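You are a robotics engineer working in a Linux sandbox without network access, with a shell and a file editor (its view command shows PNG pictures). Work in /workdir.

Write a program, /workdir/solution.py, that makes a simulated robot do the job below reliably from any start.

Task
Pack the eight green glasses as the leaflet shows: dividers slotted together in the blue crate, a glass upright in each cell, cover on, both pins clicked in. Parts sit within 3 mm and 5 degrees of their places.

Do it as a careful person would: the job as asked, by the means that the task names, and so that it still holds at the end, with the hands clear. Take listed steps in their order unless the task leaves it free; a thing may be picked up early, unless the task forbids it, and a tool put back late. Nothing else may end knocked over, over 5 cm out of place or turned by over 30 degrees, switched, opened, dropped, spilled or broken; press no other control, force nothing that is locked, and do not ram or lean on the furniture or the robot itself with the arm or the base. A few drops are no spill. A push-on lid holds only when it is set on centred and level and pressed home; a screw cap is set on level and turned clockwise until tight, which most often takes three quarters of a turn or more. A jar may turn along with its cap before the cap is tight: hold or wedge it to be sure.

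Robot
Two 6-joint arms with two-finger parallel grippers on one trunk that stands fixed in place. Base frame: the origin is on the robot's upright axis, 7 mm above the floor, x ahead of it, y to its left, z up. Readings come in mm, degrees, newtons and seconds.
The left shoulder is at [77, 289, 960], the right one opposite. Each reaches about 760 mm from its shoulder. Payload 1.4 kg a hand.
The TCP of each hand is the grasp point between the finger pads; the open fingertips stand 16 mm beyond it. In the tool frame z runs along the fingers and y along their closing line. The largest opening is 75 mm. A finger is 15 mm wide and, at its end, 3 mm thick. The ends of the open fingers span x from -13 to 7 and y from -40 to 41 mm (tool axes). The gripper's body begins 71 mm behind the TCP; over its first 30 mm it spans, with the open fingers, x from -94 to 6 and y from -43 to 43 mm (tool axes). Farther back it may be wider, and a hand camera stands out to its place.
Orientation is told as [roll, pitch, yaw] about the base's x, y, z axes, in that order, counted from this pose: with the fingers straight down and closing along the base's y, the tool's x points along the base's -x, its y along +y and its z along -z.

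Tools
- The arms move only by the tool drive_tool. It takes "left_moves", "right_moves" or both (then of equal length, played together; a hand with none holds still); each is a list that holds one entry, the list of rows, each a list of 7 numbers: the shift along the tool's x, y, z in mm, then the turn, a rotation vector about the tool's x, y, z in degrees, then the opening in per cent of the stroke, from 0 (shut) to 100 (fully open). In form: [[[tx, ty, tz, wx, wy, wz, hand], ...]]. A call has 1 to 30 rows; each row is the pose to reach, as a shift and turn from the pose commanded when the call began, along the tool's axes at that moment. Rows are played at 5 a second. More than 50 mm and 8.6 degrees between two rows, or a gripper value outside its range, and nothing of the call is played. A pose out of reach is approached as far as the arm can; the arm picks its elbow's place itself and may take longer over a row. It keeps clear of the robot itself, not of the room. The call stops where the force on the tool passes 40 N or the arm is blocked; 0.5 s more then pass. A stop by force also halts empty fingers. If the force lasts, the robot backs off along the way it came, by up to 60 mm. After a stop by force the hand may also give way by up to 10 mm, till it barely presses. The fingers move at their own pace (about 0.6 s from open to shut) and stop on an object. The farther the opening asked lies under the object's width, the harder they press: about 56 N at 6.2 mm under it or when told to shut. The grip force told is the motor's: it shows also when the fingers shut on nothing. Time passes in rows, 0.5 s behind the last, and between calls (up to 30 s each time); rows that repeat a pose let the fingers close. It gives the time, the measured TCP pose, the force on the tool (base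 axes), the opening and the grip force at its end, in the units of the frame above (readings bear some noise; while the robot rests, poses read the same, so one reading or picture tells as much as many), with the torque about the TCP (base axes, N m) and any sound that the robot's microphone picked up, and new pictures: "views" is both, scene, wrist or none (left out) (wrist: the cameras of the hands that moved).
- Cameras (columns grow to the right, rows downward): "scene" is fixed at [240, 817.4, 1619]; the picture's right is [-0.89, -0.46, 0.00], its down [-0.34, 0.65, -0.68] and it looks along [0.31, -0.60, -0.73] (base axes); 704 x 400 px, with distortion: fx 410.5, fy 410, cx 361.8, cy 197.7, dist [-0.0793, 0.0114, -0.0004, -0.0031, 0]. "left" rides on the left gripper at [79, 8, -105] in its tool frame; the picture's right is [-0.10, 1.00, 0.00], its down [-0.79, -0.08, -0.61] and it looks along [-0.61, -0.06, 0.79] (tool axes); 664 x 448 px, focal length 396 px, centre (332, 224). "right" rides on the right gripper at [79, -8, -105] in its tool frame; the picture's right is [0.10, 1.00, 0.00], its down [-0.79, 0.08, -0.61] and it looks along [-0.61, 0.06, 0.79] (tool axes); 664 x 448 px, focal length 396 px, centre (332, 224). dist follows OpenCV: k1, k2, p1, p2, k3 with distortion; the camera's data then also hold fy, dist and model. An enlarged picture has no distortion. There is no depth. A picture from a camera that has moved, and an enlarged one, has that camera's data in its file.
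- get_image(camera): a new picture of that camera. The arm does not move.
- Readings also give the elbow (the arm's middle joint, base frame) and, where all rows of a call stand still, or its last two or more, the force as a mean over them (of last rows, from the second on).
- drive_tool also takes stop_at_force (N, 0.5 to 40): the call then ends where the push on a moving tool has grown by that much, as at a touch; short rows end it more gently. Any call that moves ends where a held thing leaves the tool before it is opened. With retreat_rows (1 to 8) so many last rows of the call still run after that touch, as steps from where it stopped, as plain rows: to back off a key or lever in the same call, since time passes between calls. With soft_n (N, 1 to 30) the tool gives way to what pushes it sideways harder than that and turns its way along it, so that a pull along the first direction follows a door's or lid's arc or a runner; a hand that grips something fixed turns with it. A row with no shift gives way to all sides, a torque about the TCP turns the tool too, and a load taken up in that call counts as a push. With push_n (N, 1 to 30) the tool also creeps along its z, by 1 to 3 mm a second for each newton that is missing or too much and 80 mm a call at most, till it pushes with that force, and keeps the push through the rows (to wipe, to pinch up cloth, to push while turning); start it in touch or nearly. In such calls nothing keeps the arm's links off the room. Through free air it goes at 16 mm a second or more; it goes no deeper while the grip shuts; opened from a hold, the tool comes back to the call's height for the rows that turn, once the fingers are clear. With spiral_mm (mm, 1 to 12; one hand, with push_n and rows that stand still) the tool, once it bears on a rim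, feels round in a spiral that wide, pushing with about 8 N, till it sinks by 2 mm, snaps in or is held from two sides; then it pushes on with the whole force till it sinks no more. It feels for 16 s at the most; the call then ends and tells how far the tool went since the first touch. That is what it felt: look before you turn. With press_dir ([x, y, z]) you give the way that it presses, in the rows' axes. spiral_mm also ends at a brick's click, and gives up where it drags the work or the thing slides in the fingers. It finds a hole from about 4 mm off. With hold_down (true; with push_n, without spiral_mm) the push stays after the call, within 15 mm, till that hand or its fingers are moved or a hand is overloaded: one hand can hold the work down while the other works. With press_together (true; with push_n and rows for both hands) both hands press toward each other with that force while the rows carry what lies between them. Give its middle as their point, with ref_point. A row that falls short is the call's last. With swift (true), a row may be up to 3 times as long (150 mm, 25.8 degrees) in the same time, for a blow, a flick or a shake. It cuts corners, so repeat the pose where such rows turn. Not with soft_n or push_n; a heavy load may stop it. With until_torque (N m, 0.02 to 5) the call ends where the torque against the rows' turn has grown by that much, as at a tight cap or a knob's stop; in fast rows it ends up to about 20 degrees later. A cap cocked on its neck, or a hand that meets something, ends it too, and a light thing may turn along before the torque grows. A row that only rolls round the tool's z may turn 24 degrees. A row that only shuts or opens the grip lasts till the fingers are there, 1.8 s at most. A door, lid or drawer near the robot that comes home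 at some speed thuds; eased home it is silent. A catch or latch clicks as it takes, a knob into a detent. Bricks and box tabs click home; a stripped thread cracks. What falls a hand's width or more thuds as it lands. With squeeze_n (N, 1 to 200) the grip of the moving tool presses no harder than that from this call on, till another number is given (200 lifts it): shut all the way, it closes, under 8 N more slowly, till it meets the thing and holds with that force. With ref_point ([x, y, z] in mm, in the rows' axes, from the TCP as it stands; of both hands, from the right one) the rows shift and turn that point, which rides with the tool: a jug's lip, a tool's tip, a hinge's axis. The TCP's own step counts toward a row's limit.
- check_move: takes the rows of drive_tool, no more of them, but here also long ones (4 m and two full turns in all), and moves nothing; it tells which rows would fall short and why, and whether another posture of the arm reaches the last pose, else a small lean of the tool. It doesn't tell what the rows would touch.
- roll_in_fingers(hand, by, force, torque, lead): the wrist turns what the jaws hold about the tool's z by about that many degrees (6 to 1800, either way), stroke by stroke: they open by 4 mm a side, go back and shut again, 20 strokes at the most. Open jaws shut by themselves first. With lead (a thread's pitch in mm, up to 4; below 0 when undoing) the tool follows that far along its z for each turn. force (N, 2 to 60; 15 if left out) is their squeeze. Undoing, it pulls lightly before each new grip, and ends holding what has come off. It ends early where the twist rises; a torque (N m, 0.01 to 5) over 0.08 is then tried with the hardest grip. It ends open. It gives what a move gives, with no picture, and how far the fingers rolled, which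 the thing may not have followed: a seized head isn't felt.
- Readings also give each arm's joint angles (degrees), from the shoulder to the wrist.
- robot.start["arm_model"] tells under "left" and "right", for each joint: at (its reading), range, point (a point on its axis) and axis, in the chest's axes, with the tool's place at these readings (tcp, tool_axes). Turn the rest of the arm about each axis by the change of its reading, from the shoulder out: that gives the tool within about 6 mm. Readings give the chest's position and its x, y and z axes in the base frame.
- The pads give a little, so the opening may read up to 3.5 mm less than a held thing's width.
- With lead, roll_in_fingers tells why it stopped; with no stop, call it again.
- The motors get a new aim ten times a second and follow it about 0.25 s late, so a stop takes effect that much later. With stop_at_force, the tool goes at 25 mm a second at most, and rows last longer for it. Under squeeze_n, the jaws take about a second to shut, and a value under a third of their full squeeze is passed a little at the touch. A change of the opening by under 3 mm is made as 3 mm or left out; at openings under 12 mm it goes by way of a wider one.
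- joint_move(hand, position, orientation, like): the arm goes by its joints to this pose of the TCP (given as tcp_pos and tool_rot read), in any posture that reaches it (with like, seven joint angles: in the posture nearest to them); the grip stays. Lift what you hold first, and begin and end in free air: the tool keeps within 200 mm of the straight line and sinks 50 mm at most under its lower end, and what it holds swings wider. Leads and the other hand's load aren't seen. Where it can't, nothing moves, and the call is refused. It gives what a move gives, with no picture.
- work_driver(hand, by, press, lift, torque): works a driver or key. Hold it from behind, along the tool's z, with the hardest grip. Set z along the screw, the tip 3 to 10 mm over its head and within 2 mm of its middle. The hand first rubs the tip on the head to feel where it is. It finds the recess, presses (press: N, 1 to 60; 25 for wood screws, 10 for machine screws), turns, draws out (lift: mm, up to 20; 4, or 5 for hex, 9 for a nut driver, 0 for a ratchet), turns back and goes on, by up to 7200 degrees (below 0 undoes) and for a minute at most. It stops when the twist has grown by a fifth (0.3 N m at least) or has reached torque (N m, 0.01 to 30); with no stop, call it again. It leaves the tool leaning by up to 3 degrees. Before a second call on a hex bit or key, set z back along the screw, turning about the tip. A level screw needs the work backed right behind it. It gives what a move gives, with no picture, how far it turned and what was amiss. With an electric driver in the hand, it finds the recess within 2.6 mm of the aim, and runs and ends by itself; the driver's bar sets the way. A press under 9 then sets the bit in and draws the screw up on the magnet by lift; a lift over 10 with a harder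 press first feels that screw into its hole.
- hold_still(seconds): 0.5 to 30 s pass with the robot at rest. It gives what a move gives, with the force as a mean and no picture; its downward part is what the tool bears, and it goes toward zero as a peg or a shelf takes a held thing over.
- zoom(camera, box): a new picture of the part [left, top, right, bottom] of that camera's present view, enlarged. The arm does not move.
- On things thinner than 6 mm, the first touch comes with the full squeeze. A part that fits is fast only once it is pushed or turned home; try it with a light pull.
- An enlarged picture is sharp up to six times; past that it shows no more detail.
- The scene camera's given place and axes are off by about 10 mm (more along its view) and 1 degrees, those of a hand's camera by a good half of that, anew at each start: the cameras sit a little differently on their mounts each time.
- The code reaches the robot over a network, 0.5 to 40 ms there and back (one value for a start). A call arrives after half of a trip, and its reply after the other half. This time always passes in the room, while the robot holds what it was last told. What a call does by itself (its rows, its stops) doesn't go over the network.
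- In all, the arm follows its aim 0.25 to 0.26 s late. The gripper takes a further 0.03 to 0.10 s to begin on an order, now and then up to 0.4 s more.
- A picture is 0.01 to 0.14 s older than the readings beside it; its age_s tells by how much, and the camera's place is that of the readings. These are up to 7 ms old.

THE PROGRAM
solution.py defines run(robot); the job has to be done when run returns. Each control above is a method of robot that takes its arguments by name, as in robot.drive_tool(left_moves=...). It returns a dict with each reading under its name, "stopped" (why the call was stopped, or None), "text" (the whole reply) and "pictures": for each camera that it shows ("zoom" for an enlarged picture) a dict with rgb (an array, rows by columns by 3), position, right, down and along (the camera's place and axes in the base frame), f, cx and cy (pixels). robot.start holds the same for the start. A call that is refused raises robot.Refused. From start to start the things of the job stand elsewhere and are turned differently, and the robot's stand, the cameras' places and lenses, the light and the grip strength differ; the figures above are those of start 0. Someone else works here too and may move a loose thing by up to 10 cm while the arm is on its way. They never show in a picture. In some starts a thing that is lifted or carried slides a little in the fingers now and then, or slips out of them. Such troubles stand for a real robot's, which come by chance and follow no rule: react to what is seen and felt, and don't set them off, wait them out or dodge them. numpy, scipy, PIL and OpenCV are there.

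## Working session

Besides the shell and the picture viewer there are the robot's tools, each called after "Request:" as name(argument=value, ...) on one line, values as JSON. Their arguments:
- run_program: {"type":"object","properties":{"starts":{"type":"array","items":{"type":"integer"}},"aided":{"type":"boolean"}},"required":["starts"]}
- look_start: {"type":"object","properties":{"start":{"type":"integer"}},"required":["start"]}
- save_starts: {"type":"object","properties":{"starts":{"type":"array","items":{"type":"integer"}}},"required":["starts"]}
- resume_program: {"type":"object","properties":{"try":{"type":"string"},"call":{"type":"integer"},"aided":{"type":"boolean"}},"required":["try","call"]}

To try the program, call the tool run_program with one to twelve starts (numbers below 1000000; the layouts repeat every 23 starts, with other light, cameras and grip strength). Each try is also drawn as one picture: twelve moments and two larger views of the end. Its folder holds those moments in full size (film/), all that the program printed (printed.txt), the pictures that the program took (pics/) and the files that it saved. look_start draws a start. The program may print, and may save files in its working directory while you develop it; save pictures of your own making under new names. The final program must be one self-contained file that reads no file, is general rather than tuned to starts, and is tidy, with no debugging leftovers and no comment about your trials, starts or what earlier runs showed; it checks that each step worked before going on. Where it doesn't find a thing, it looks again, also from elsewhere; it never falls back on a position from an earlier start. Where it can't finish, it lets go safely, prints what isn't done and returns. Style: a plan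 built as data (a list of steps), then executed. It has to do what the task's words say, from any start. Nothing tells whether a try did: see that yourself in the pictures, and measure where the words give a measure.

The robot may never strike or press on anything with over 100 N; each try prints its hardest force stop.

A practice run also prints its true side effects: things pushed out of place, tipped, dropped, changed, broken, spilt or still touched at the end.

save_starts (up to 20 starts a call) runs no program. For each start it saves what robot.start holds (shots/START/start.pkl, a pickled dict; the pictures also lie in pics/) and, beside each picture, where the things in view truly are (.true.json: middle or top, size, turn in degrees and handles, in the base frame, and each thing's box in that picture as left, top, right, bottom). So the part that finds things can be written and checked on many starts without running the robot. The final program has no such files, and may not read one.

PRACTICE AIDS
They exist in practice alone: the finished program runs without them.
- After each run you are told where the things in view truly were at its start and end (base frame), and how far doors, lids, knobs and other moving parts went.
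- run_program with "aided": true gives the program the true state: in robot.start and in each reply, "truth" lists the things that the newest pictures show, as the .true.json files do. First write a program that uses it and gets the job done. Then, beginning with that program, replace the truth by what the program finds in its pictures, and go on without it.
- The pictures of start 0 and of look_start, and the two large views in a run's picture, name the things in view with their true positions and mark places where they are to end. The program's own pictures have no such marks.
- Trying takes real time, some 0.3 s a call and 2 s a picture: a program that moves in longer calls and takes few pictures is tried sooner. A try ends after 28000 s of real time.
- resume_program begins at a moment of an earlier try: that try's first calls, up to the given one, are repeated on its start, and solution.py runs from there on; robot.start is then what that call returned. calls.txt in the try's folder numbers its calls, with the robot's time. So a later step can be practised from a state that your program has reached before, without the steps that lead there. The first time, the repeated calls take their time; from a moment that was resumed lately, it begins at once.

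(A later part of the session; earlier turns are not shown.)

```bash
cd /workdir && sed -n 1,420p solution.py
```

```text
"""Packs eight glasses: dividers into the crate, a glass into each cell, cover on, both pins in."""
import contextlib
import copy
import itertools
import math
from collections import namedtuple
from dataclasses import dataclass
from functools import lru_cache

import cv2
import numpy as np
from scipy import ndimage
from scipy.optimize import linear_sum_assignment
from scipy.spatial.transform import Rotation


# ---------------------------------------------------------------- geometry

UP = np.array([0.0, 0.0, 1.0])
FINGERS_DOWN = np.diag([-1.0, 1.0, -1.0])


def unit(v):
    v = np.asarray(v, float)
    return v / (np.linalg.norm(v, axis=-1, keepdims=True) + 1e-12)


def turn(vector):
    """Rotation matrix of a rotation vector in degrees."""
    return cv2.Rodrigues(np.radians(np.asarray(vector, float)))[0]


def pose(place=(0, 0, 0), axes=None):
    frame = np.eye(4)
    frame[:3, 3] = place
    if axes is not None:
        frame[:3, :3] = axes
    return frame


def shift(x=0.0, y=0.0, z=0.0):
    return pose((x, y, z))


def spin(x=0.0, y=0.0, z=0.0):
    return pose(axes=turn((x, y, z)))


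def inverse(frame):
    return pose(-frame[:3, :3].T @ frame[:3, 3], frame[:3, :3].T)


def apply(frame, points):
    return np.asarray(points, float) @ frame[:3, :3].T + frame[:3, 3]


def wrap(angle, period=360.0):
    return (angle + period / 2) % period - period / 2


def heading(frame):
    return math.degrees(math.atan2(frame[1, 0], frame[0, 0]))


def tilt(frame):
    return math.degrees(math.acos(np.clip(frame[2, 2], -1, 1)))


def levelled(frame):
    return pose(frame[:3, 3]) @ spin(z=heading(frame))


def facing(frame, other):
    """The frame, or its twin half a turn round, whichever points the other's way."""
    return frame if frame[:3, 0] @ other[:3, 0] >= 0 else frame * [-1, -1, 1, 1]


def axes_of(rpy):
    return Rotation.from_euler('xyz', rpy, degrees=True).as_matrix() @ FINGERS_DOWN


def rpy_of(frame):
    return Rotation.from_matrix(frame[:3, :3] @ FINGERS_DOWN).as_euler('xyz', degrees=True)


# ---------------------------------------------------------------- kinematics
# Joints, in degrees: bearing, shoulder, elbow, wrist pitch, wrist yaw, roll.

HANDS = ('left', 'right')
ARM_FOOT = {'left': np.array([60.0, 300.0, 960.0]), 'right': np.array([60.0, -300.0, 960.0])}
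SHOULDER, UPPER_ARM, FOREARM, WRIST, TOOL_SIDE, TOOL_LENGTH = 20.0, 264.0, 252.24, 74.0, 44.0, 166.3
ELBOW_BEND = 13.76
JOINT_LOW = np.array([-148.0, -88.0, 2.0, -88.0, -88.0, -118.0])
JOINT_HIGH = np.array([148.0, 118.0, 175.0, 88.0, 88.0, 118.0])


def nearest_hand(point):
    return 'left' if point[1] > 0 else 'right'


def chain(hand, q):
    """Tool pose, a point on each joint's axis and the axes themselves."""
    a, s, e, p, w, r = np.radians(q)
    out = np.array([math.cos(a), math.sin(a), 0.0])
    side = np.array([-out[1], out[0], 0.0])

    def link(angle):
        return out * math.sin(angle) + UP * math.cos(angle)

    shoulder = ARM_FOOT[hand] + SHOULDER * out
    elbow = shoulder + UPPER_ARM * link(s)
    wrist = elbow + FOREARM * link(s + e - math.radians(ELBOW_BEND))
    along, across = link(s + e + p), link(s + e + p + math.pi / 2)
    palm = wrist + WRIST * along
    z = along * math.cos(w) - side * math.sin(w)
    y = side * math.cos(w) + along * math.sin(w)
    x, y = across * math.cos(r) + y * math.sin(r), y * math.cos(r) - across * math.sin(r)
    tool = pose(palm + TOOL_SIDE * x + TOOL_LENGTH * z, np.array([x, y, z]).T)
    return (tool, np.array([ARM_FOOT[hand], shoulder, elbow, wrist, palm, palm]),
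            np.array([UP, side, side, side, across, z]))


def forward(hand, q):
    return chain(hand, q)[0]


def backward(hand, tools, offsets=np.zeros(6)):
    """Joints for one or many tool poses, and the room (degrees) left to the nearest limit."""
    x, y, z, place = (tools[..., :3, k] for k in range(4))
    palm = place - TOOL_SIDE * x - TOOL_LENGTH * z - ARM_FOOT[hand]
    a = np.arctan2(palm[..., 1], palm[..., 0])
    c, s = np.cos(a), np.sin(a)
    pitch = np.arctan2(z[..., 0] * c + z[..., 1] * s, z[..., 2]) % (2 * np.pi)
    w = np.arcsin(np.clip(z[..., 0] * s - z[..., 1] * c, -1, 1))
    r = np.arctan2(x[..., 1] * c - x[..., 0] * s, y[..., 1] * c - y[..., 0] * s)
    out = np.hypot(palm[..., 0], palm[..., 1]) - SHOULDER - WRIST * np.sin(pitch)
    high = palm[..., 2] - WRIST * np.cos(pitch)
    cosine = (out ** 2 + high ** 2 - UPPER_ARM ** 2 - FOREARM ** 2) / (2 * UPPER_ARM * FOREARM)
    bend = np.arccos(np.clip(cosine, -1, 1))
    shoulder = np.arctan2(out, high) - np.arctan2(FOREARM * np.sin(bend), UPPER_ARM + FOREARM * np.cos(bend))
    elbow = bend + math.radians(ELBOW_BEND)
    q = np.degrees(np.stack([a, shoulder, elbow, pitch - shoulder - elbow, w, r], -1)) - offsets
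    room = np.minimum(q - JOINT_LOW, JOINT_HIGH - q).min(-1)
    stretch = np.where(cosine < 1, np.degrees(bend), (1 - cosine) * 100) - offsets[2] - 12.0
    return q, np.minimum(room, stretch)


# ---------------------------------------------------------------- shapes
# A shape tells which of its edges an eye sees. An edge sample is a point, the edge's direction,
# the side on which its cue is the stronger, and that cue.

Edges = namedtuple('Edges', 'points along side cue')
ANY, BRIGHT, DARK, YELLOW, RED, GREEN, RIM = range(7)
CUE_WEIGHTS = np.array([[0, 0, 0, 0], [0.58, 0.58, 0.58, 0], [-0.75, -0.55, -0.2, 0], [0.4, 0.3, -0.7, 0],
                        [0, -0.7, -0.7, 0], [0, 0, 0, 1], [0, 0, 0, 1]], np.float32)


def join(groups):
    return Edges(*(np.concatenate(column) for column in zip(*groups)))


def keep(edges, chosen):
    return Edges(*(column[chosen] for column in edges))


def line(start, end, side, cue, step=4.5):
    start, end = np.array(start, float), np.array(end, float)
    count = max(1, round(np.linalg.norm(end - start) / step))
    points = start + np.outer((np.arange(count) + 0.5) / count, end - start)
    return Edges(points, np.tile(unit(end - start), (count, 1)), np.tile(side, (count, 1)), np.full(count, cue))


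def circle(centre, radius, sign, cue, count):
    angle = (np.arange(count) + 0.5) * 2 * np.pi / count
    out = np.stack([np.cos(angle), np.sin(angle), 0 * angle], 1)
    return Edges(centre + radius * out, np.cross(UP, out), sign * out, np.full(count, cue))


def mirrored(edges, *axes):
    for axis in axes:
        flip = 1 - 2 * np.eye(3)[axis]
        edges = join([edges, Edges(edges.points * flip, edges.along * flip, edges.side * flip, edges.cue)])
    return edges


def box(length, width, low, high):
    return (-length, -width, low), (length, width, high)


def corners(low, high):
    return np.array(list(itertools.product(*zip(low, high))), float)


def unhidden(edges, eye, blocks):
    """The edge samples whose line of sight passes through none of the boxes."""
    sight = unit(eye - edges.points)[:, None] + 1e-9
    near = (blocks[:, 0] + 0.05 - edges.points[:, None]) / sight
    far = (blocks[:, 1] - 0.05 - edges.points[:, None]) / sight
    enter, leave = np.minimum(near, far).max(-1), np.maximum(near, far).min(-1)
    return keep(edges, ~(leave > np.maximum(enter, 0) + 0.1).any(1))


def paired(*blocks):
    """Boxes (low, high) and their twins half a turn round."""
    blocks = np.array(blocks, float)
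    return np.sort(np.concatenate([blocks, blocks * [-1, -1, 1]]), axis=1)


def placed(shape, frame):
    """The shape as it lies at this frame."""
    def edges_seen(eye):
        edges = shape(apply(inverse(frame), eye))
        return Edges(apply(frame, edges.points), edges.along @ frame[:3, :3].T, edges.side @ frame[:3, :3].T, edges.cue)
    return edges_seen


def together(shapes):
    return lambda eye: join([shape(eye) for shape in shapes])


def rounded(shape, radius):
    """The silhouette of the shape grown by this radius."""
    def edges_seen(eye):
        edges = shape(eye)
        inward = unit(np.cross(edges.along, eye - edges.points))
        inward *= np.sign((inward * edges.side).sum(1, keepdims=True))
        return edges._replace(points=edges.points - radius * inward, side=inward)
    return edges_seen


class Boxy:
    """Straight edges, hidden by the part's own boxes."""

    def __init__(self, edges, blocks):
        self.edges, self.blocks = edges, blocks

    def __call__(self, eye):
        return unhidden(self.edges, eye, self.blocks)


class Plate:
    """The silhouette of an anticlockwise (x, z) outline with some thickness along y."""

    def __init__(self, outline, half, cue):
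        points = np.array([(x, 0.0, z) for x, z in outline])
        ahead = np.roll(points, -1, 0)
        normals = unit(np.cross([0, 1, 0], ahead - points))
        thick = np.array([0.0, half, 0.0])
        groups, faces = [], []
        for start, end, normal, before in zip(points, ahead, normals, np.roll(normals, 1, 0)):
            step = 4.0 if abs(normal[2]) > 0.9 else 2.0
            for side in (thick, -thick):
                groups.append(line(start + side, end + side, -normal - unit(side), cue, step))
                faces += [(normal, unit(side))] * len(groups[-1].cue)
            if np.cross(normal, before)[1] > 0:
                in_slot = abs(start[0]) < points[:, 0].max() - 5  # there the plate's own shade lies behind
                groups.append(line(start - thick * 0.6, start + thick * 0.6, -normal - before,
                                   BRIGHT if in_slot else cue, 0.42))
                faces += [(normal, before)] * len(groups[-1].cue)
        self.edges, self.faces = join(groups), np.array(faces)

    def __call__(self, eye):
        facing = np.einsum('nkj,nj->nk', self.faces, eye - self.edges.points)
        return keep(self.edges, facing.prod(1) < 0)


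def limbs(low, high, eye, cue, step):
    """The two contour lines of a cone between the (z, radius) pairs."""
    slope = (high[1] - low[1]) / (high[0] - low[0])
    cosine = (low[1] + slope * (eye[2] - low[0])) / (math.hypot(eye[0], eye[1]) + 1e-9)
    found = []
    for sign in (1, -1) if abs(cosine) < 1 else ():
        angle = math.atan2(eye[1], eye[0]) + sign * math.acos(cosine)
        out = np.array([math.cos(angle), math.sin(angle), 0.0])
        found.append(line(out * low[1] + UP * low[0], out * high[1] + UP * high[0], -out, cue, step))
    return found


class Turned:
    """The silhouette of an opaque body with a (z, radius) profile."""

    def __init__(self, profile, cue):
        self.profile, self.cue = np.array(profile, float), cue
        self.rings = join([circle(UP * z, r, -1, cue, int(r * 4)) for z, r in profile])

    def __call__(self, eye):
        groups = [self.rings]
        for low, high in zip(self.profile[:-1], self.profile[1:]):
            groups += limbs(low, high, eye, self.cue, 1.5) if high[0] - low[0] > 1 else []
        edges = join(groups)
        depths = np.array([0.7, 1.5, 2.5, 4, 6, 8, 11, 14, 18, 22, 27, 32, 38])
        passed = edges.points[:, None] + unit(eye - edges.points)[:, None] * np.r_[depths, -depths][:, None]
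        inside = np.hypot(passed[..., 0], passed[..., 1]) < np.interp(passed[..., 2], *self.profile.T, 0, 0) - 0.08
        return keep(edges, ~inside.any(1))


# The crate's frame is at the middle of its underside, x along its length.
CRATE_LENGTH, CRATE_BODY, CRATE_WIDTH = 165.5, 135.5, 67.3
INNER_LENGTH, INNER_WIDTH, LIP = 126.4, 58.4, 2.2
FLOOR, FLANGE_LOW, LEDGE, CRATE_TOP = 4.0, 24.2, 36.0, 46.0
HOLE, PITCH = 152.4, 64.0


def crate_shapes():
    flange = mirrored(join([
        line((CRATE_LENGTH, 0, LEDGE), (CRATE_LENGTH, CRATE_WIDTH - 2, LEDGE), UP, ANY),
        line((CRATE_BODY + 2, CRATE_WIDTH, LEDGE), (CRATE_LENGTH - 2, CRATE_WIDTH, LEDGE), UP, ANY, 3),
        line((CRATE_LENGTH, 0, FLANGE_LOW), (CRATE_LENGTH, CRATE_WIDTH - 2, FLANGE_LOW), UP, ANY, 8),
        line((CRATE_BODY + 2, CRATE_WIDTH, FLANGE_LOW), (CRATE_LENGTH - 2, CRATE_WIDTH, FLANGE_LOW), UP, ANY, 6),
        line((CRATE_LENGTH, CRATE_WIDTH, FLANGE_LOW + 2), (CRATE_LENGTH, CRATE_WIDTH, LEDGE - 2), UP, ANY)]), 0, 1)
    holes = mirrored(circle(np.array([HOLE, 0, LEDGE]), 4.25, 1, BRIGHT, 12), 0)
    lip = mirrored(join([
        line((INNER_LENGTH, 8, CRATE_TOP), (INNER_LENGTH, INNER_WIDTH - 2, CRATE_TOP), (1, 0, 0), BRIGHT, 5),
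        line((8, INNER_WIDTH, CRATE_TOP), (56, INNER_WIDTH, CRATE_TOP), (0, 1, 0), BRIGHT, 5),
        line((72, INNER_WIDTH, CRATE_TOP), (124, INNER_WIDTH, CRATE_TOP), (0, 1, 0), BRIGHT, 5),
        line((INNER_LENGTH + LIP, 0, CRATE_TOP), (INNER_LENGTH + LIP, 56, CRATE_TOP), (-1, 0, 0), BRIGHT, 10),
        line((0, INNER_WIDTH + LIP, CRATE_TOP), (124, INNER_WIDTH + LIP, CRATE_TOP), (0, -1, 0), BRIGHT, 10)]), 0, 1)
    floor = mirrored(join([
        line((INNER_LENGTH, 10, FLOOR), (INNER_LENGTH, INNER_WIDTH - 6, FLOOR), (-1, 0, 0), BRIGHT, 7),
        line((10, INNER_WIDTH, FLOOR), (54, INNER_WIDTH, FLOOR), (0, -1, 0), BRIGHT, 7),
        line((74, INNER_WIDTH, FLOOR), (120, INNER_WIDTH, FLOOR), (0, -1, 0), BRIGHT, 7)]), 0, 1)
    ribs = mirrored(join([line((x + side, 55, 44), (x + side, 58, 44), (-side, 0, 0), BRIGHT, 1.5)
                          for slot in (-PITCH, 0, PITCH) for x in (slot - 4.2, slot + 4.2) for side in (-0.8, 0.8)]), 1)
    walls = paired(((INNER_LENGTH, -CRATE_WIDTH, FLANGE_LOW), (CRATE_LENGTH, CRATE_WIDTH, LEDGE)),
                   ((INNER_LENGTH, -CRATE_WIDTH, 0), (CRATE_BODY, CRATE_WIDTH, LEDGE)),
                   ((-CRATE_BODY, INNER_WIDTH, 0), (CRATE_BODY, CRATE_WIDTH, LEDGE)),
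                   ((INNER_LENGTH, -INNER_WIDTH - LIP, 0), (INNER_LENGTH + LIP, INNER_WIDTH + LIP, CRATE_TOP)),
                   ((-INNER_LENGTH - LIP, INNER_WIDTH, 0), (INNER_LENGTH + LIP, INNER_WIDTH + LIP, CRATE_TOP)))
    return (Boxy(join([flange, holes, lip, floor, ribs]), walls), Boxy(join([flange, holes, lip, ribs]), walls),
            Boxy(keep(flange, abs(flange.points[:, 1]) > 26), np.r_[walls, paired(((-134, -66, 0), (134, 66, 77)))]))


EMPTY_CRATE, CRATE_RIM, CRATE_FLANGES = crate_shapes()

# The other parts' frames are also at the middle of their undersides; the pin's is at its tip.
BOARD = 8.0
LONG_HALF, SHORT_HALF, DIVIDER_HEIGHT = 126.0, 58.0, 40.0
COVER_LENGTH, COVER_WIDTH, COVER_HEIGHT, TAB, TAB_WIDTH = 134.1, 66.2, 41.0, 4.3, 21.8
HANDLE_LENGTH, HANDLE_TOP = 35.0, 65.0
HOLDER_SIZE, HOLDER_HOLE = (40.4, 10.4, 17.0), 30.0
GLASS_HEIGHT, GLASS_RADIUS = 66.0, 24.5
PIN_PROFILE = [(0, 2.75), (1.9, 3.95), (16.3, 3.95), (16.31, 9.5), (20, 9.5), (22.9, 7.95), (34.3, 7.95),
               (38.6, 10.55), (41.5, 10.55), (42.4, 9.8)]
PIN_SHAFT, PIN_LENGTH = 16.3, 42.4


def divider_shape(half, slots, slots_up):
    edge = [(half, 36), (half - 2, 40)]
    for x in slots:
        edge += [(x + 3.8, 40), (x + 1.8, 36), (x + 1.8, 19.5), (x - 1.8, 19.5), (x - 1.8, 36), (x - 3.8, 40)]
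    outline = [(2 - half, 0), (half - 2, 0), (half, 2)] + edge + [(2 - half, 40), (-half, 36), (-half, 2)]
    if slots_up:
        return Plate(outline, 1.5, YELLOW)
    creases = mirrored(line((half, -0.9, 38), (half, 0.9, 38), (-1, 0, 1), BRIGHT, 0.42), 0)
    return together([Plate([(-x, DIVIDER_HEIGHT - z) for x, z in outline], 1.5, YELLOW),
                     lambda eye: keep(creases, creases.points[:, 0] * eye[0] > half ** 2)])


def divider_top(half):
    """The lit upper face, which is what shows of a divider in the crate."""
    edges = mirrored(line((8, 1.5, DIVIDER_HEIGHT), (half - 6, 1.5, DIVIDER_HEIGHT), (0, -1, 0), BRIGHT, 5), 0, 1)
    edges = keep(edges, abs(edges.points[:, 0] % PITCH - PITCH / 2) < 26)
    return lambda eye: edges


def cover_shape():
    top = mirrored(join([line((0, 64.9, 39.4), (132, 64.9, 39.4), (0, -1, 0), BRIGHT),
                         line((132.8, 0, 39.4), (132.8, 64, 39.4), (-1, 0, 0), BRIGHT)]), 0, 1)
    tabs = mirrored(join([line((165.2, 0, TAB), (165.2, TAB_WIDTH - 1, TAB), UP, ANY, 3),
                          line((COVER_LENGTH + 2, TAB_WIDTH, TAB), (164, TAB_WIDTH, TAB), UP, ANY)]), 0, 1)
    holes = mirrored(circle(np.array([HOLE, 0, TAB]), 5.05, 1, BRIGHT, 16), 0)
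    blocks = np.array([box(HANDLE_LENGTH, 7, COVER_HEIGHT, HANDLE_TOP), box(COVER_LENGTH, COVER_WIDTH, 0, 40)])
    return together([rounded(Boxy(top, blocks[:1]), 1.3), Boxy(join([tabs, holes]), blocks),
                     rounded(Plate([(-32, 44), (32, 44), (32, 62), (-32, 62)], 4, DARK), 2.9)])


def holder_shape():
    length, width, height = HOLDER_SIZE
    top = mirrored(join([line((0, width, height), (length - 2, width, height), UP, ANY),
                         line((length, 0, height), (length, width - 1, height), UP, ANY)]), 0, 1)
    edges = join([top, mirrored(circle(np.array([HOLDER_HOLE, 0, height]), 4.5, 1, BRIGHT, 16), 0)])
    return lambda eye: edges


GLASS_PATCH = Turned([(0, 20.5), (GLASS_HEIGHT, 24.1)], GREEN)
GLASS_RIM = circle(UP * (GLASS_HEIGHT - 1), 23.15, 1, RIM, 48)
GLASS_FLOOR, GLASS_FOOT = circle(UP * 10.5, 19.6, -1, GREEN, 28), circle(UP * 0, 21.8, -1, ANY, 28)


def glass_shape(eye):
    """The rim, the floor as far as it shows through the mouth, and the contour; from aside, the green patch."""
    if eye[2] - GLASS_HEIGHT < 0.05 * math.hypot(eye[0], eye[1]):
        return GLASS_PATCH(eye)
    through = GLASS_FLOOR.points + (eye - GLASS_FLOOR.points) * (GLASS_HEIGHT - 10.5) / max(eye[2] - 10.5, 1)
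    outer = ((GLASS_FOOT.points - eye) * GLASS_FOOT.side).sum(1) > 0.06 * eye[2]
    return join([GLASS_RIM, keep(GLASS_FLOOR, np.hypot(through[:, 0], through[:, 1]) < 20),
                 keep(GLASS_FOOT, outer == (eye[2] > 0))] + limbs((4, 22), (58, 24.3), eye, ANY, 6))


# One finger's outline in the tool frame, y counted outward from its pad.
FINGER_FRONT = np.array([(4.6, 0, 15.3), (4.6, 2.9, 16), (7.0, 5.5, -10.4), (7.7, 6.7, -17.4), (10.7, 16.8, -49.7),
                         (11.4, 19.6, -56.5), (12.4, 19.4, -67)])
FINGER_BACK = np.array([(4.6, 0, 15.3), (-4.6, 0, 15.3), (-10.2, 0, 11.1), (-21.8, 0, -3.7), (-43.5, 0, -37.7),
                        (-62, 0, -63)])
STROKE = 75.0


def finger_edges(width):
    groups = [line(a, b, (0, 1, 1), BRIGHT, 0.5 if k == 0 else 1.5)
              for k, (a, b) in enumerate(zip(FINGER_FRONT[:4], FINGER_FRONT[1:5]))]
    groups += [line(a, b, (-1, -1, 1), BRIGHT, 1.5) for a, b in zip(FINGER_BACK[:4], FINGER_BACK[1:5])]
    edges = join(groups)
    return mirrored(edges._replace(points=edges.points + [0, width / 2, 0]), 1)


def gripper_hulls(width):
    """Convex pieces of the gripper that its own camera sees."""
    pieces = [np.r_[FINGER_FRONT[:4], FINGER_BACK[:4]], np.r_[FINGER_FRONT[3:], FINGER_BACK[3:], [(12.4, 0, -67)]]]
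    hulls = [(piece + [0, width / 2, 0]) * [1, sign, 1] for piece in pieces for sign in (1, -1)]
    return hulls + [corners((-20, width / 2 - 36, -80), (12.6, width / 2 + 19, -67.5)),
```

Request:
run_program(starts=[300,301,302,303,304,305,306,307,308,309,310,311])

```text
start 300: the program ran to its end; ended at 1042 s after 789 calls; force stops 0; side effects: none; picture: runs/104_start300/film.png
truly, at the start (base frame, mm): blue glass crate middle [477.0, -85.0, 765.0], turned 0.0 degrees; long divider middle [543.0, 263.0, 770.0], turned -7.0 degrees; short divider middle [622.0, 296.0, 770.0], turned -7.0 degrees; short divider middle [473.0, 313.0, 770.0], turned -7.0 degrees; short divider middle [553.0, 346.0, 770.0], turned -7.0 degrees; green dessert glass middle [560.0, -362.0, 784.0], turned -97.0 degrees; green dessert glass middle [584.0, -269.0, 776.0], turned 145.0 degrees; green dessert glass middle [536.0, -539.0, 784.0], turned 131.0 degrees; green dessert glass middle [461.0, -257.0, 776.0], turned 115.0 degrees; green dessert glass middle [482.0, -379.0, 784.0], turned -119.0 degrees; green dessert glass middle [451.0, -517.0, 784.0], turned -2.0 degrees; green dessert glass middle [401.0, -343.0, 784.0], turned -97.0 degrees; green dessert glass middle [392.0, -423.0, 784.0], turned -97.0 degrees; clear crate cover middle [517.0, 118.0, 783.0], turned 5.0 degrees; red locking pin middle [316.0, -344.0, 754.0], turned 169.0 degrees; red locking pin middle [276.0, -366.0, 752.0], turned 137.0 degrees
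truly, at the end (base frame, mm): blue glass crate middle [420.0, -139.0, 765.0], turned 49.0 degrees; long divider middle [420.0, -139.0, 766.0], turned 49.0 degrees; short divider middle [379.0, -188.0, 766.0], turned -41.0 degrees; short divider middle [420.0, -139.0, 766.0], turned -41.0 degrees; short divider middle [462.0, -91.0, 766.0], turned -41.0 degrees; green dessert glass middle [460.0, -48.0, 780.0], turned -84.0 degrees; green dessert glass middle [464.0, -135.0, 780.0], turned 141.0 degrees; green dessert glass middle [505.0, -86.0, 780.0], turned 161.0 degrees; green dessert glass middle [380.0, -231.0, 780.0], turned 28.0 degrees; green dessert glass middle [335.0, -192.0, 780.0], turned -112.0 degrees; green dessert glass middle [419.0, -96.0, 780.0], turned 22.0 degrees; green dessert glass middle [422.0, -183.0, 780.0], turned -93.0 degrees; green dessert glass middle [378.0, -142.0, 780.0], turned 12.0 degrees; clear crate cover middle [420.0, -139.0, 811.0], turned 49.0 degrees; red locking pin middle [321.0, -255.0, 788.0], turned -101.0 degrees; red locking pin middle [519.0, -25.0, 788.0], turned -85.0 degrees

start 301: the program ran to its end; ended at 944 s after 684 calls; force stops 0; side effects: none; picture: runs/104_start301/film.png
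truly, at the start (base frame, mm): blue glass crate middle [444.0, 17.0, 761.0], turned 1.0 degrees; long divider middle [444.0, 423.0, 766.0], turned 7.0 degrees; short divider middle [514.0, 473.0, 766.0], turned 7.0 degrees; short divider middle [365.0, 456.0, 766.0], turned 7.0 degrees; short divider middle [435.0, 507.0, 766.0], turned 7.0 degrees; green dessert glass middle [516.0, -111.0, 771.0], turned -133.0 degrees; green dessert glass middle [584.0, -268.0, 779.0], turned -84.0 degrees; green dessert glass middle [629.0, -361.0, 779.0], turned 2.0 degrees; green dessert glass middle [501.0, -216.0, 779.0], turned -134.0 degrees; green dessert glass middle [517.0, -316.0, 779.0], turned 140.0 degrees; green dessert glass middle [343.0, -309.0, 776.0], turned -1.0 degrees; green dessert glass middle [386.0, -186.0, 779.0], turned 122.0 degrees; green dessert glass middle [425.0, -285.0, 779.0], turned -84.0 degrees; clear crate cover middle [455.0, 328.0, 778.0], turned 7.0 degrees; red locking pin middle [521.0, -380.0, 756.0], turned 12.0 degrees; red locking pin middle [441.0, -391.0, 755.0], turned -132.0 degrees
truly, at the end (base frame, mm): blue glass crate middle [376.0, 37.0, 761.0], turned -90.0 degrees; long divider middle [376.0, 37.0, 762.0], turned -90.0 degrees; short divider middle [376.0, 101.0, 762.0], turned 0.0 degrees; short divider middle [376.0, -27.0, 762.0], turned 0.0 degrees; short divider middle [376.0, 37.0, 762.0], turned 0.0 degrees; green dessert glass middle [407.0, 69.0, 775.0], turned -108.0 degrees; green dessert glass middle [346.0, 133.0, 775.0], turned -51.0 degrees; green dessert glass middle [406.0, 132.0, 775.0], turned 51.0 degrees; green dessert glass middle [346.0, 69.0, 775.0], turned -102.0 degrees; green dessert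 glass middle [407.0, 5.0, 775.0], turned -175.0 degrees; green dessert glass middle [348.0, -59.0, 775.0], turned -35.0 degrees; green dessert glass middle [407.0, -59.0, 775.0], turned 62.0 degrees; green dessert glass middle [347.0, 4.0, 775.0], turned -41.0 degrees; clear crate cover middle [376.0, 38.0, 806.0], turned -90.0 degrees; red locking pin middle [377.0, -115.0, 783.0], turned -12.0 degrees; red locking pin middle [375.0, 190.0, 783.0], turned 99.0 degrees

start 302: the program ran to its end; ended at 671 s after 519 calls; force stops 0; side effects: none; picture: runs/104_start302/film.png
truly, at the start (base frame, mm): blue glass crate middle [387.0, 21.0, 760.0], turned 82.0 degrees; long divider middle [383.0, 391.0, 765.0], turned 7.0 degrees; short divider middle [453.0, 442.0, 765.0], turned 7.0 degrees; short divider middle [304.0, 425.0, 765.0], turned 7.0 degrees; short divider middle [374.0, 475.0, 765.0], turned 7.0 degrees; green dessert glass middle [551.0, -202.0, 778.0], turned -85.0 degrees; green dessert glass middle [576.0, -270.0, 778.0], turned 175.0 degrees; green dessert glass middle [619.0, -353.0, 775.0], turned -62.0 degrees; green dessert glass middle [471.0, -209.0, 778.0], turned -85.0 degrees; green dessert glass middle [477.0, -288.0, 778.0], turned -85.0 degrees; green dessert glass middle [484.0, -368.0, 778.0], turned -85.0 degrees; green dessert glass middle [391.0, -215.0, 778.0], turned -85.0 degrees; green dessert glass middle [358.0, -302.0, 778.0], turned -29.0 degrees; clear crate cover middle [394.0, 296.0, 778.0], turned 7.0 degrees; red locking pin middle [550.0, -349.0, 755.0], turned 12.0 degrees; red locking pin middle [348.0, -406.0, 755.0], turned -136.0 degrees
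truly, at the end (base frame, mm): blue glass crate middle [387.0, 21.0, 760.0], turned 82.0 degrees; long divider middle [387.0, 22.0, 761.0], turned -98.0 degrees; short divider middle [377.0, -42.0, 761.0], turned -9.0 degrees; short divider middle [396.0, 85.0, 761.0], turned -9.0 degrees; short divider middle [387.0, 21.0, 761.0], turned -9.0 degrees; green dessert glass middle [421.0, 49.0, 774.0], turned -64.0 degrees; green dessert glass middle [371.0, 120.0, 774.0], turned -152.0 degrees; green dessert glass middle [730.0, -434.0, 759.0], turned 66.0 degrees; green dessert glass middle [412.0, -15.0, 774.0], turned -59.0 degrees; green dessert glass middle [361.0, 57.0, 774.0], turned -49.0 degrees; green dessert glass middle [352.0, -6.0, 774.0], turned -49.0 degrees; green dessert glass middle [342.0, -69.0, 774.0], turned -61.0 degrees; green dessert glass middle [403.0, -78.0, 774.0], turned -80.0 degrees; clear crate cover middle [394.0, 296.0, 778.0], turned 7.0 degrees; red locking pin middle [550.0, -349.0, 755.0], turned 12.0 degrees; red locking pin middle [348.0, -406.0, 755.0], turned -136.0 degrees
the right arm was stopped: stopped in row 8 (right hand): the held thing left the tool; the commanded pose is now the measured one
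no hand can take the glass to its place
no hand can take the glass to its place
no hand can take the glass to its place
no hand can take the glass to its place
no hand can take the glass to its place
no hand can take the glass to its place
Not done: stand a glass in each cell; put the cover on; click both pins in

start 303: the program ran to its end; ended at 1141 s after 857 calls; force stops 0; side effects: none; picture: runs/104_start303/film.png
truly, at the start (base frame, mm): blue glass crate middle [397.0, 205.0, 769.0], turned 55.0 degrees; long divider middle [308.0, 545.0, 774.0], turned 14.0 degrees; short divider middle [370.0, 605.0, 774.0], turned 14.0 degrees; short divider middle [225.0, 568.0, 774.0], turned 14.0 degrees; short divider middle [287.0, 627.0, 774.0], turned 14.0 degrees; green dessert glass middle [562.0, -18.0, 787.0], turned -76.0 degrees; green dessert glass middle [582.0, -95.0, 787.0], turned -76.0 degrees; green dessert glass middle [632.0, -189.0, 787.0], turned 104.0 degrees; green dessert glass middle [482.0, 15.0, 785.0], turned -3.0 degrees; green dessert glass middle [504.0, -115.0, 787.0], turned -76.0 degrees; green dessert glass middle [524.0, -192.0, 787.0], turned -76.0 degrees; green dessert glass middle [327.0, -90.0, 784.0], turned -179.0 degrees; green dessert glass middle [385.0, -152.0, 787.0], turned -79.0 degrees; clear crate cover middle [332.0, 452.0, 787.0], turned 14.0 degrees; red locking pin middle [466.0, -207.0, 776.0], turned -76.0 degrees; red locking pin middle [405.0, -69.0, 764.0], turned 91.0 degrees
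truly, at the end (base frame, mm): blue glass crate middle [397.0, 205.0, 769.0], turned 55.0 degrees; long divider middle [397.0, 205.0, 770.0], turned 55.0 degrees; short divider middle [433.0, 258.0, 770.0], turned -35.0 degrees; short divider middle [396.0, 205.0, 770.0], turned -35.0 degrees; short divider middle [360.0, 153.0, 770.0], turned -35.0 degrees; green dessert glass middle [476.0, 267.0, 783.0], turned -40.0 degrees; green dessert glass middle [354.0, 197.0, 783.0], turned -2.0 degrees; green dessert glass middle [404.0, 161.0, 783.0], turned -170.0 degrees; green dessert glass middle [391.0, 248.0, 783.0], turned 7.0 degrees; green dessert glass middle [368.0, 109.0, 783.0], turned -97.0 degrees; green dessert glass middle [319.0, 143.0, 783.0], turned 12.0 degrees; green dessert glass middle [428.0, 300.0, 783.0], turned -95.0 degrees; green dessert glass middle [440.0, 214.0, 783.0], turned -23.0 degrees; clear crate cover middle [397.0, 205.0, 815.0], turned 55.0 degrees; red locking pin middle [310.0, 80.0, 792.0], turned -35.0 degrees; red locking pin middle [483.0, 330.0, 792.0], turned 84.0 degrees
the left arm was stopped: stopped in row 5 (left hand): the held thing left the tool; the commanded pose is now the measured one
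the glass is not where it was

start 304: the program ran to its end; ended at 991 s after 721 calls; force stops 0; side effects: none; picture: runs/104_start304/film.png
truly, at the start (base frame, mm): blue glass crate middle [432.0, -42.0, 766.0], turned -179.0 degrees; long divider middle [445.0, 365.0, 771.0], turned -4.0 degrees; short divider middle [523.0, 402.0, 771.0], turned -4.0 degrees; short divider middle [373.0, 411.0, 771.0], turned -4.0 degrees; short divider middle [450.0, 448.0, 771.0], turned -4.0 degrees; green dessert glass middle [511.0, -257.0, 784.0], turned -92.0 degrees; green dessert glass middle [523.0, -323.0, 784.0], turned -93.0 degrees; green dessert glass middle [530.0, -423.0, 784.0], turned -69.0 degrees; green dessert glass middle [521.0, -182.0, 776.0], turned -33.0 degrees; green dessert glass middle [380.0, -335.0, 784.0], turned -144.0 degrees; green dessert glass middle [426.0, -414.0, 784.0], turned -92.0 degrees; green dessert glass middle [329.0, -223.0, 784.0], turned 68.0 degrees; green dessert glass middle [264.0, -331.0, 781.0], turned 174.0 degrees; clear crate cover middle [439.0, 269.0, 783.0], turned -4.0 degrees; red locking pin middle [366.0, -412.0, 773.0], turned -92.0 degrees; red locking pin middle [306.0, -410.0, 773.0], turned -92.0 degrees
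truly, at the end (base frame, mm): blue glass crate middle [372.0, -13.0, 766.0], turned 114.0 degrees; long divider middle [372.0, -13.0, 767.0], turned -66.0 degrees; short divider middle [372.0, -13.0, 767.0], turned 23.0 degrees; short divider middle [346.0, 46.0, 767.0], turned 24.0 degrees; short divider middle [397.0, -72.0, 767.0], turned 23.0 degrees; green dessert glass middle [331.0, 5.0, 780.0], turned -40.0 degrees; green dessert glass middle [361.0, 87.0, 780.0], turned -31.0 degrees; green dessert glass middle [411.0, -31.0, 780.0], turned 11.0 degrees; green dessert glass middle [386.0, 28.0, 780.0], turned 13.0 degrees; green dessert glass middle [305.0, 63.0, 780.0], turned -74.0 degrees; green dessert glass middle [438.0, -88.0, 780.0], turned -99.0 degrees; green dessert glass middle [357.0, -55.0, 780.0], turned 111.0 degrees; green dessert glass middle [383.0, -112.0, 780.0], turned 111.0 degrees; clear crate cover middle [372.0, -13.0, 811.0], turned -66.0 degrees; red locking pin middle [310.0, 127.0, 788.0], turned 17.0 degrees; divider board middle [443.0, 335.0, 753.0], turned -94.0 degrees

start 305: the program ran to its end; ended at 984 s after 694 calls; force stops 0; side effects: none; picture: runs/104_start305/film.png
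truly, at the start (base frame, mm): blue glass crate middle [488.0, 59.0, 755.0], turned 176.0 degrees; long divider middle [562.0, 354.0, 760.0], turned -9.0 degrees; short divider middle [643.0, 384.0, 760.0], turned -9.0 degrees; short divider middle [494.0, 407.0, 760.0], turned -9.0 degrees; short divider middle [575.0, 437.0, 760.0], turned -9.0 degrees; green dessert glass middle [513.0, -258.0, 774.0], turned -103.0 degrees; green dessert glass middle [495.0, -336.0, 774.0], turned -103.0 degrees; green dessert glass middle [529.0, -424.0, 771.0], turned -90.0 degrees; green dessert glass middle [459.0, -181.0, 769.0], turned 174.0 degrees; green dessert glass middle [417.0, -319.0, 774.0], turned -103.0 degrees; green dessert glass middle [407.0, -409.0, 774.0], turned -80.0 degrees; green dessert glass middle [374.0, -203.0, 774.0], turned -100.0 degrees; green dessert glass middle [271.0, -225.0, 771.0], turned -52.0 degrees; clear crate cover middle [547.0, 259.0, 773.0], turned -9.0 degrees; red locking pin middle [277.0, -336.0, 750.0], turned -107.0 degrees; red locking pin middle [343.0, -284.0, 750.0], turned -40.0 degrees
truly, at the end (base frame, mm): blue glass crate middle [363.0, 15.0, 755.0], turned 83.0 degrees; long divider middle [363.0, 15.0, 756.0], turned -97.0 degrees; short divider middle [371.0, 79.0, 756.0], turned -7.0 degrees; short divider middle [355.0, -49.0, 756.0], turned -7.0 degrees; short divider middle [363.0, 15.0, 756.0], turned -7.0 degrees; green dessert glass middle [337.0, 51.0, 770.0], turned -78.0 degrees; green dessert glass middle [397.0, 43.0, 770.0], turned -63.0 degrees; green dessert glass middle [405.0, 106.0, 770.0], turned -41.0 degrees; green dessert glass middle [346.0, 115.0, 770.0], turned 140.0 degrees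; green dessert glass middle [330.0, -13.0, 770.0], turned -66.0 degrees; green dessert glass middle [380.0, -84.0, 770.0], turned -110.0 degrees; green dessert glass middle [389.0, -21.0, 770.0], turned -83.0 degrees; green dessert glass middle [321.0, -77.0, 770.0], turned -15.0 degrees; clear crate cover middle [363.0, 15.0, 801.0], turned -97.0 degrees; red locking pin middle [344.0, -136.0, 778.0], turned -142.0 degrees; red locking pin middle [382.0, 166.0, 778.0], turned 91.0 degrees

start 306: the program ran to its end; ended at 1078 s after 823 calls; force stops 1, the hardest at 40 N; side effects: none; picture: runs/104_start306/film.png
truly, at the start (base frame, mm): blue glass crate middle [469.0, 109.0, 761.0], turned 6.0 degrees; long divider middle [420.0, 432.0, 766.0], turned 5.0 degrees; short divider middle [491.0, 481.0, 766.0], turned 5.0 degrees; short divider middle [342.0, 467.0, 766.0], turned 5.0 degrees; short divider middle [413.0, 516.0, 766.0], turned 5.0 degrees; green dessert glass middle [569.0, -84.0, 772.0], turned 140.0 degrees; green dessert glass middle [595.0, -243.0, 780.0], turned -78.0 degrees; green dessert glass middle [650.0, -317.0, 780.0], turned 155.0 degrees; green dessert glass middle [451.0, -81.0, 772.0], turned 82.0 degrees; green dessert glass middle [524.0, -229.0, 780.0], turned 13.0 degrees; green dessert glass middle [508.0, -336.0, 780.0], turned 175.0 degrees; green dessert glass middle [422.0, -197.0, 780.0], turned -78.0 degrees; green dessert glass middle [439.0, -276.0, 780.0], turned -78.0 degrees; clear crate cover middle [429.0, 336.0, 779.0], turned 5.0 degrees; red locking pin middle [363.0, -235.0, 756.0], turned 115.0 degrees; red locking pin middle [444.0, -325.0, 756.0], turned 17.0 degrees
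truly, at the end (base frame, mm): blue glass crate middle [338.0, 74.0, 761.0], turned -92.0 degrees; long divider middle [338.0, 74.0, 762.0], turned -92.0 degrees; short divider middle [340.0, 138.0, 762.0], turned -2.0 degrees; short divider middle [336.0, 10.0, 762.0], turned -2.0 degrees; short divider middle [338.0, 74.0, 762.0], turned -2.0 degrees; green dessert glass middle [368.0, 104.0, 776.0], turned 157.0 degrees; green dessert glass middle [312.0, 171.0, 776.0], turned -44.0 degrees; green dessert glass middle [372.0, 169.0, 776.0], turned -164.0 degrees; green dessert glass middle [310.0, 108.0, 776.0], turned 89.0 degrees; green dessert glass middle [308.0, 43.0, 776.0], turned 143.0 degrees; green dessert glass middle [367.0, 40.0, 776.0], turned -143.0 degrees; green dessert glass middle [365.0, -23.0, 776.0], turned -135.0 degrees; green dessert glass middle [306.0, -20.0, 776.0], turned -52.0 degrees; clear crate cover middle [338.0, 74.0, 807.0], turned -92.0 degrees; red locking pin middle [344.0, 226.0, 784.0], turned 98.0 degrees; red locking pin middle [333.0, -78.0, 784.0], turned -71.0 degrees

start 307: the program ran to its end; ended at 1568 s after 1139 calls; force stops 0; side effects: none; picture: runs/104_start307/film.png
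truly, at the start (base frame, mm): blue glass crate middle [398.0, 163.0, 758.0], turned 7.0 degrees; long divider middle [318.0, 539.0, 763.0], turned 11.0 degrees; short divider middle [383.0, 594.0, 763.0], turned 11.0 degrees; short divider middle [236.0, 565.0, 763.0], turned 11.0 degrees; short divider middle [302.0, 621.0, 763.0], turned 11.0 degrees; green dessert glass middle [554.0, -34.0, 776.0], turned -75.0 degrees; green dessert glass middle [574.0, -111.0, 776.0], turned -75.0 degrees; green dessert glass middle [563.0, -221.0, 776.0], turned 131.0 degrees; green dessert glass middle [476.0, -54.0, 776.0], turned -75.0 degrees; green dessert glass middle [497.0, -131.0, 776.0], turned -75.0 degrees; green dessert glass middle [427.0, -145.0, 776.0], turned -39.0 degrees; green dessert glass middle [399.0, -74.0, 776.0], turned -75.0 degrees; green dessert glass middle [333.0, -150.0, 773.0], turned -106.0 degrees; clear crate cover middle [337.0, 444.0, 776.0], turned 11.0 degrees; red locking pin middle [496.0, -237.0, 753.0], turned -58.0 degrees; red locking pin middle [323.0, -79.0, 751.0], turned -140.0 degrees
truly, at the end (base frame, mm): blue glass crate middle [359.0, 163.0, 758.0], turned -78.0 degrees; long divider middle [358.0, 163.0, 759.0], turned -78.0 degrees; short divider middle [371.0, 100.0, 759.0], turned 12.0 degrees; short divider middle [345.0, 225.0, 759.0], turned 12.0 degrees; short divider middle [358.0, 163.0, 759.0], turned 12.0 degrees; green dessert glass middle [546.0, -45.0, 776.0], turned -80.0 degrees; green dessert glass middle [323.0, 186.0, 772.0], turned -45.0 degrees; green dessert glass middle [336.0, 125.0, 772.0], turned 172.0 degrees; green dessert glass middle [493.0, 61.0, 757.0], turned 8.0 degrees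; green dessert glass middle [408.0, 75.0, 772.0], turned -40.0 degrees; green dessert glass middle [349.0, 62.0, 772.0], turned -10.0 degrees; green dessert glass middle [368.0, 262.0, 772.0], turned -51.0 degrees; green dessert glass middle [310.0, 251.0, 772.0], turned 82.0 degrees; clear crate cover middle [337.0, 444.0, 776.0], turned 11.0 degrees; red locking pin middle [496.0, -237.0, 753.0], turned -57.0 degrees; red locking pin middle [322.0, -82.0, 751.0], turned -124.0 degrees
the left arm was stopped: stopped in row 10 (left hand): the held thing left the tool; the commanded pose is now the measured one
the glass does not go into its seat
the glass does not go into its seat
the glass does not go into its seat
the glass does not go into its seat
the glass does not go into its seat
the glass does not go into its seat
Not done: stand a glass in each cell; put the cover on; click both pins in

start 308: the program ran to its end; ended at 1095 s after 787 calls; force stops 0; side effects: none; picture: runs/104_start308/film.png
truly, at the start (base frame, mm): blue glass crate middle [417.0, -93.0, 756.0], turned -143.0 degrees; long divider middle [504.0, 255.0, 761.0], turned -14.0 degrees; short divider middle [587.0, 278.0, 761.0], turned -14.0 degrees; short divider middle [441.0, 314.0, 761.0], turned -14.0 degrees; short divider middle [524.0, 337.0, 761.0], turned -14.0 degrees; green dessert glass middle [480.0, -365.0, 774.0], turned -106.0 degrees; green dessert glass middle [458.0, -442.0, 774.0], turned -106.0 degrees; green dessert glass middle [436.0, -519.0, 774.0], turned -106.0 degrees; green dessert glass middle [351.0, -334.0, 774.0], turned -34.0 degrees; green dessert glass middle [381.0, -420.0, 774.0], turned -106.0 degrees; green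 dessert glass middle [376.0, -490.0, 774.0], turned -103.0 degrees; green dessert glass middle [234.0, -397.0, 774.0], turned 160.0 degrees; green dessert glass middle [298.0, -444.0, 774.0], turned -179.0 degrees; clear crate cover middle [481.0, 162.0, 773.0], turned -14.0 degrees; red locking pin middle [155.0, -497.0, 742.0], turned -154.0 degrees; red locking pin middle [285.0, -320.0, 750.0], turned 0.0 degrees
truly, at the end (base frame, mm): blue glass crate middle [391.0, -82.0, 756.0], turned -102.0 degrees; long divider middle [391.0, -82.0, 757.0], turned -102.0 degrees; short divider middle [378.0, -144.0, 757.0], turned -12.0 degrees; short divider middle [391.0, -81.0, 757.0], turned -12.0 degrees; short divider middle [404.0, -19.0, 757.0], turned -12.0 degrees; green dessert glass middle [381.0, 18.0, 770.0], turned -62.0 degrees; green dessert glass middle [440.0, 6.0, 770.0], turned -65.0 degrees; green dessert glass middle [415.0, -118.0, 770.0], turned -47.0 degrees; green dessert glass middle [401.0, -182.0, 770.0], turned -79.0 degrees; green dessert glass middle [428.0, -56.0, 770.0], turned -57.0 degrees; green dessert glass middle [367.0, -45.0, 770.0], turned -28.0 degrees; green dessert glass middle [341.0, -170.0, 770.0], turned 58.0 degrees; green dessert glass middle [355.0, -106.0, 770.0], turned -123.0 degrees; clear crate cover middle [391.0, -82.0, 801.0], turned -102.0 degrees; red locking pin middle [423.0, 67.0, 778.0], turned 51.0 degrees; glass board middle [367.0, -416.0, 745.0], turned -106.0 degrees

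start 309: the program ran to its end; ended at 997 s after 728 calls; force stops 0; side effects: none; picture: runs/104_start309/film.png
truly, at the start (base frame, mm): blue glass crate middle [426.0, 0.0, 763.0], turned 93.0 degrees; long divider middle [392.0, 373.0, 768.0], turned 5.0 degrees; short divider middle [463.0, 422.0, 768.0], turned 5.0 degrees; short divider middle [313.0, 408.0, 768.0], turned 5.0 degrees; short divider middle [384.0, 457.0, 768.0], turned 5.0 degrees; green dessert glass middle [598.0, -220.0, 781.0], turned -45.0 degrees; green dessert glass middle [584.0, -299.0, 781.0], turned -82.0 degrees; green dessert glass middle [603.0, -384.0, 781.0], turned 93.0 degrees; green dessert glass middle [494.0, -230.0, 781.0], turned -82.0 degrees; green dessert glass middle [504.0, -309.0, 781.0], turned -82.0 degrees; green dessert glass middle [527.0, -410.0, 781.0], turned 51.0 degrees; green dessert glass middle [425.0, -287.0, 781.0], turned 10.0 degrees; green dessert glass middle [341.0, -315.0, 778.0], turned -136.0 degrees; clear crate cover middle [401.0, 277.0, 780.0], turned 5.0 degrees; red locking pin middle [456.0, -397.0, 770.0], turned -82.0 degrees; divider board middle [395.0, 343.0, 750.0], turned -85.0 degrees
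truly, at the end (base frame, mm): blue glass crate middle [426.0, 1.0, 763.0], turned 93.0 degrees; long divider middle [425.0, 1.0, 764.0], turned -87.0 degrees; short divider middle [428.0, -63.0, 764.0], turned 3.0 degrees; short divider middle [423.0, 65.0, 764.0], turned 2.0 degrees; short divider middle [425.0, 1.0, 764.0], turned 3.0 degrees; green dessert glass middle [452.0, 98.0, 777.0], turned -13.0 degrees; green dessert glass middle [391.0, 96.0, 777.0], turned -31.0 degrees; green dessert glass middle [455.0, 35.0, 777.0], turned 148.0 degrees; green dessert glass middle [458.0, -30.0, 777.0], turned -46.0 degrees; green dessert glass middle [394.0, 31.0, 777.0], turned -39.0 degrees; green dessert glass middle [461.0, -94.0, 777.0], turned 104.0 degrees; green dessert glass middle [398.0, -33.0, 777.0], turned 49.0 degrees; green dessert glass middle [400.0, -97.0, 777.0], turned 178.0 degrees; clear crate cover middle [425.0, 1.0, 808.0], turned -87.0 degrees; red locking pin middle [419.0, 153.0, 785.0], turned 178.0 degrees; red locking pin middle [432.0, -152.0, 785.0], turned -96.0 degrees

start 310: the program ran to its end; ended at 1018 s after 733 calls; force stops 0; side effects: none; picture: runs/104_start310/film.png
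truly, at the start (base frame, mm): blue glass crate middle [513.0, 107.0, 768.0], turned 171.0 degrees; long divider middle [441.0, 444.0, 773.0], turned 16.0 degrees; short divider middle [501.0, 505.0, 773.0], turned 16.0 degrees; short divider middle [357.0, 463.0, 773.0], turned 16.0 degrees; short divider middle [418.0, 524.0, 773.0], turned 16.0 degrees; green dessert glass middle [597.0, -62.0, 778.0], turned -62.0 degrees; green dessert glass middle [683.0, -255.0, 786.0], turned -80.0 degrees; green dessert glass middle [727.0, -116.0, 783.0], turned -147.0 degrees; green dessert glass middle [594.0, -143.0, 786.0], turned -78.0 degrees; green dessert glass middle [611.0, -221.0, 786.0], turned -78.0 degrees; green dessert glass middle [457.0, -275.0, 784.0], turned 90.0 degrees; green dessert glass middle [456.0, -166.0, 786.0], turned 14.0 degrees; green dessert glass middle [532.0, -238.0, 786.0], turned -78.0 degrees; clear crate cover middle [468.0, 352.0, 785.0], turned 16.0 degrees; red locking pin middle [514.0, -143.0, 762.0], turned -23.0 degrees; red locking pin middle [469.0, -363.0, 755.0], turned -146.0 degrees
truly, at the end (base frame, mm): blue glass crate middle [427.0, 59.0, 768.0], turned 95.0 degrees; long divider middle [427.0, 59.0, 769.0], turned -85.0 degrees; short divider middle [421.0, 123.0, 769.0], turned 5.0 degrees; short divider middle [426.0, 59.0, 769.0], turned 5.0 degrees; short divider middle [432.0, -5.0, 769.0], turned 5.0 degrees; green dessert glass middle [453.0, 93.0, 782.0], turned -41.0 degrees; green dessert glass middle [388.0, 151.0, 782.0], turned -31.0 degrees; green dessert glass middle [449.0, 157.0, 782.0], turned -101.0 degrees; green dessert glass middle [459.0, 29.0, 782.0], turned -49.0 degrees; green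 dessert glass middle [395.0, 89.0, 782.0], turned -47.0 degrees; green dessert glass middle [406.0, -40.0, 782.0], turned 43.0 degrees; green dessert glass middle [399.0, 24.0, 782.0], turned 35.0 degrees; green dessert glass middle [464.0, -35.0, 782.0], turned -37.0 degrees; clear crate cover middle [426.0, 58.0, 813.0], turned -85.0 degrees; red locking pin middle [439.0, -93.0, 790.0], turned -94.0 degrees; red locking pin middle [414.0, 211.0, 790.0], turned -166.0 degrees

start 311: the program ran to its end; ended at 923 s after 702 calls; force stops 0; side effects: none; picture: runs/104_start311/film.png
truly, at the start (base frame, mm): blue glass crate middle [491.0, 45.0, 756.0], turned -96.0 degrees; long divider middle [516.0, 406.0, 761.0], turned -5.0 degrees; short divider middle [595.0, 441.0, 761.0], turned -5.0 degrees; short divider middle [445.0, 455.0, 761.0], turned -5.0 degrees; short divider middle [524.0, 490.0, 761.0], turned -5.0 degrees; green dessert glass middle [529.0, -191.0, 774.0], turned -40.0 degrees; green dessert glass middle [501.0, -287.0, 774.0], turned -97.0 degrees; green dessert glass middle [512.0, -366.0, 774.0], turned 43.0 degrees; green dessert glass middle [431.0, -197.0, 774.0], turned -97.0 degrees; green dessert glass middle [422.0, -277.0, 774.0], turned -97.0 degrees; green dessert glass middle [412.0, -356.0, 774.0], turned -97.0 degrees; green dessert glass middle [322.0, -149.0, 774.0], turned 35.0 degrees; green dessert glass middle [323.0, -286.0, 774.0], turned -62.0 degrees; clear crate cover middle [507.0, 311.0, 774.0], turned -5.0 degrees; red locking pin middle [352.0, -349.0, 763.0], turned -97.0 degrees; red locking pin middle [264.0, -354.0, 751.0], turned -115.0 degrees
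truly, at the end (base frame, mm): blue glass crate middle [491.0, 45.0, 756.0], turned -96.0 degrees; long divider middle [491.0, 45.0, 757.0], turned -96.0 degrees; short divider middle [485.0, -18.0, 757.0], turned -6.0 degrees; short divider middle [491.0, 45.0, 757.0], turned -5.0 degrees; short divider middle [498.0, 109.0, 757.0], turned -6.0 degrees; green dessert glass middle [471.0, 143.0, 770.0], turned -16.0 degrees; green dessert glass middle [466.0, 80.0, 770.0], turned -64.0 degrees; green dessert glass middle [526.0, 74.0, 770.0], turned 79.0 degrees; green dessert glass middle [518.0, 11.0, 770.0], turned -89.0 degrees; green dessert glass middle [512.0, -53.0, 770.0], turned -75.0 degrees; green dessert glass middle [460.0, 16.0, 770.0], turned -61.0 degrees; green dessert glass middle [530.0, 139.0, 770.0], turned 47.0 degrees; green dessert glass middle [452.0, -47.0, 770.0], turned -116.0 degrees; clear crate cover middle [491.0, 46.0, 802.0], turned -96.0 degrees; red locking pin middle [476.0, -106.0, 779.0], turned -172.0 degrees; red locking pin middle [506.0, 197.0, 779.0], turned 93.0 degrees
```

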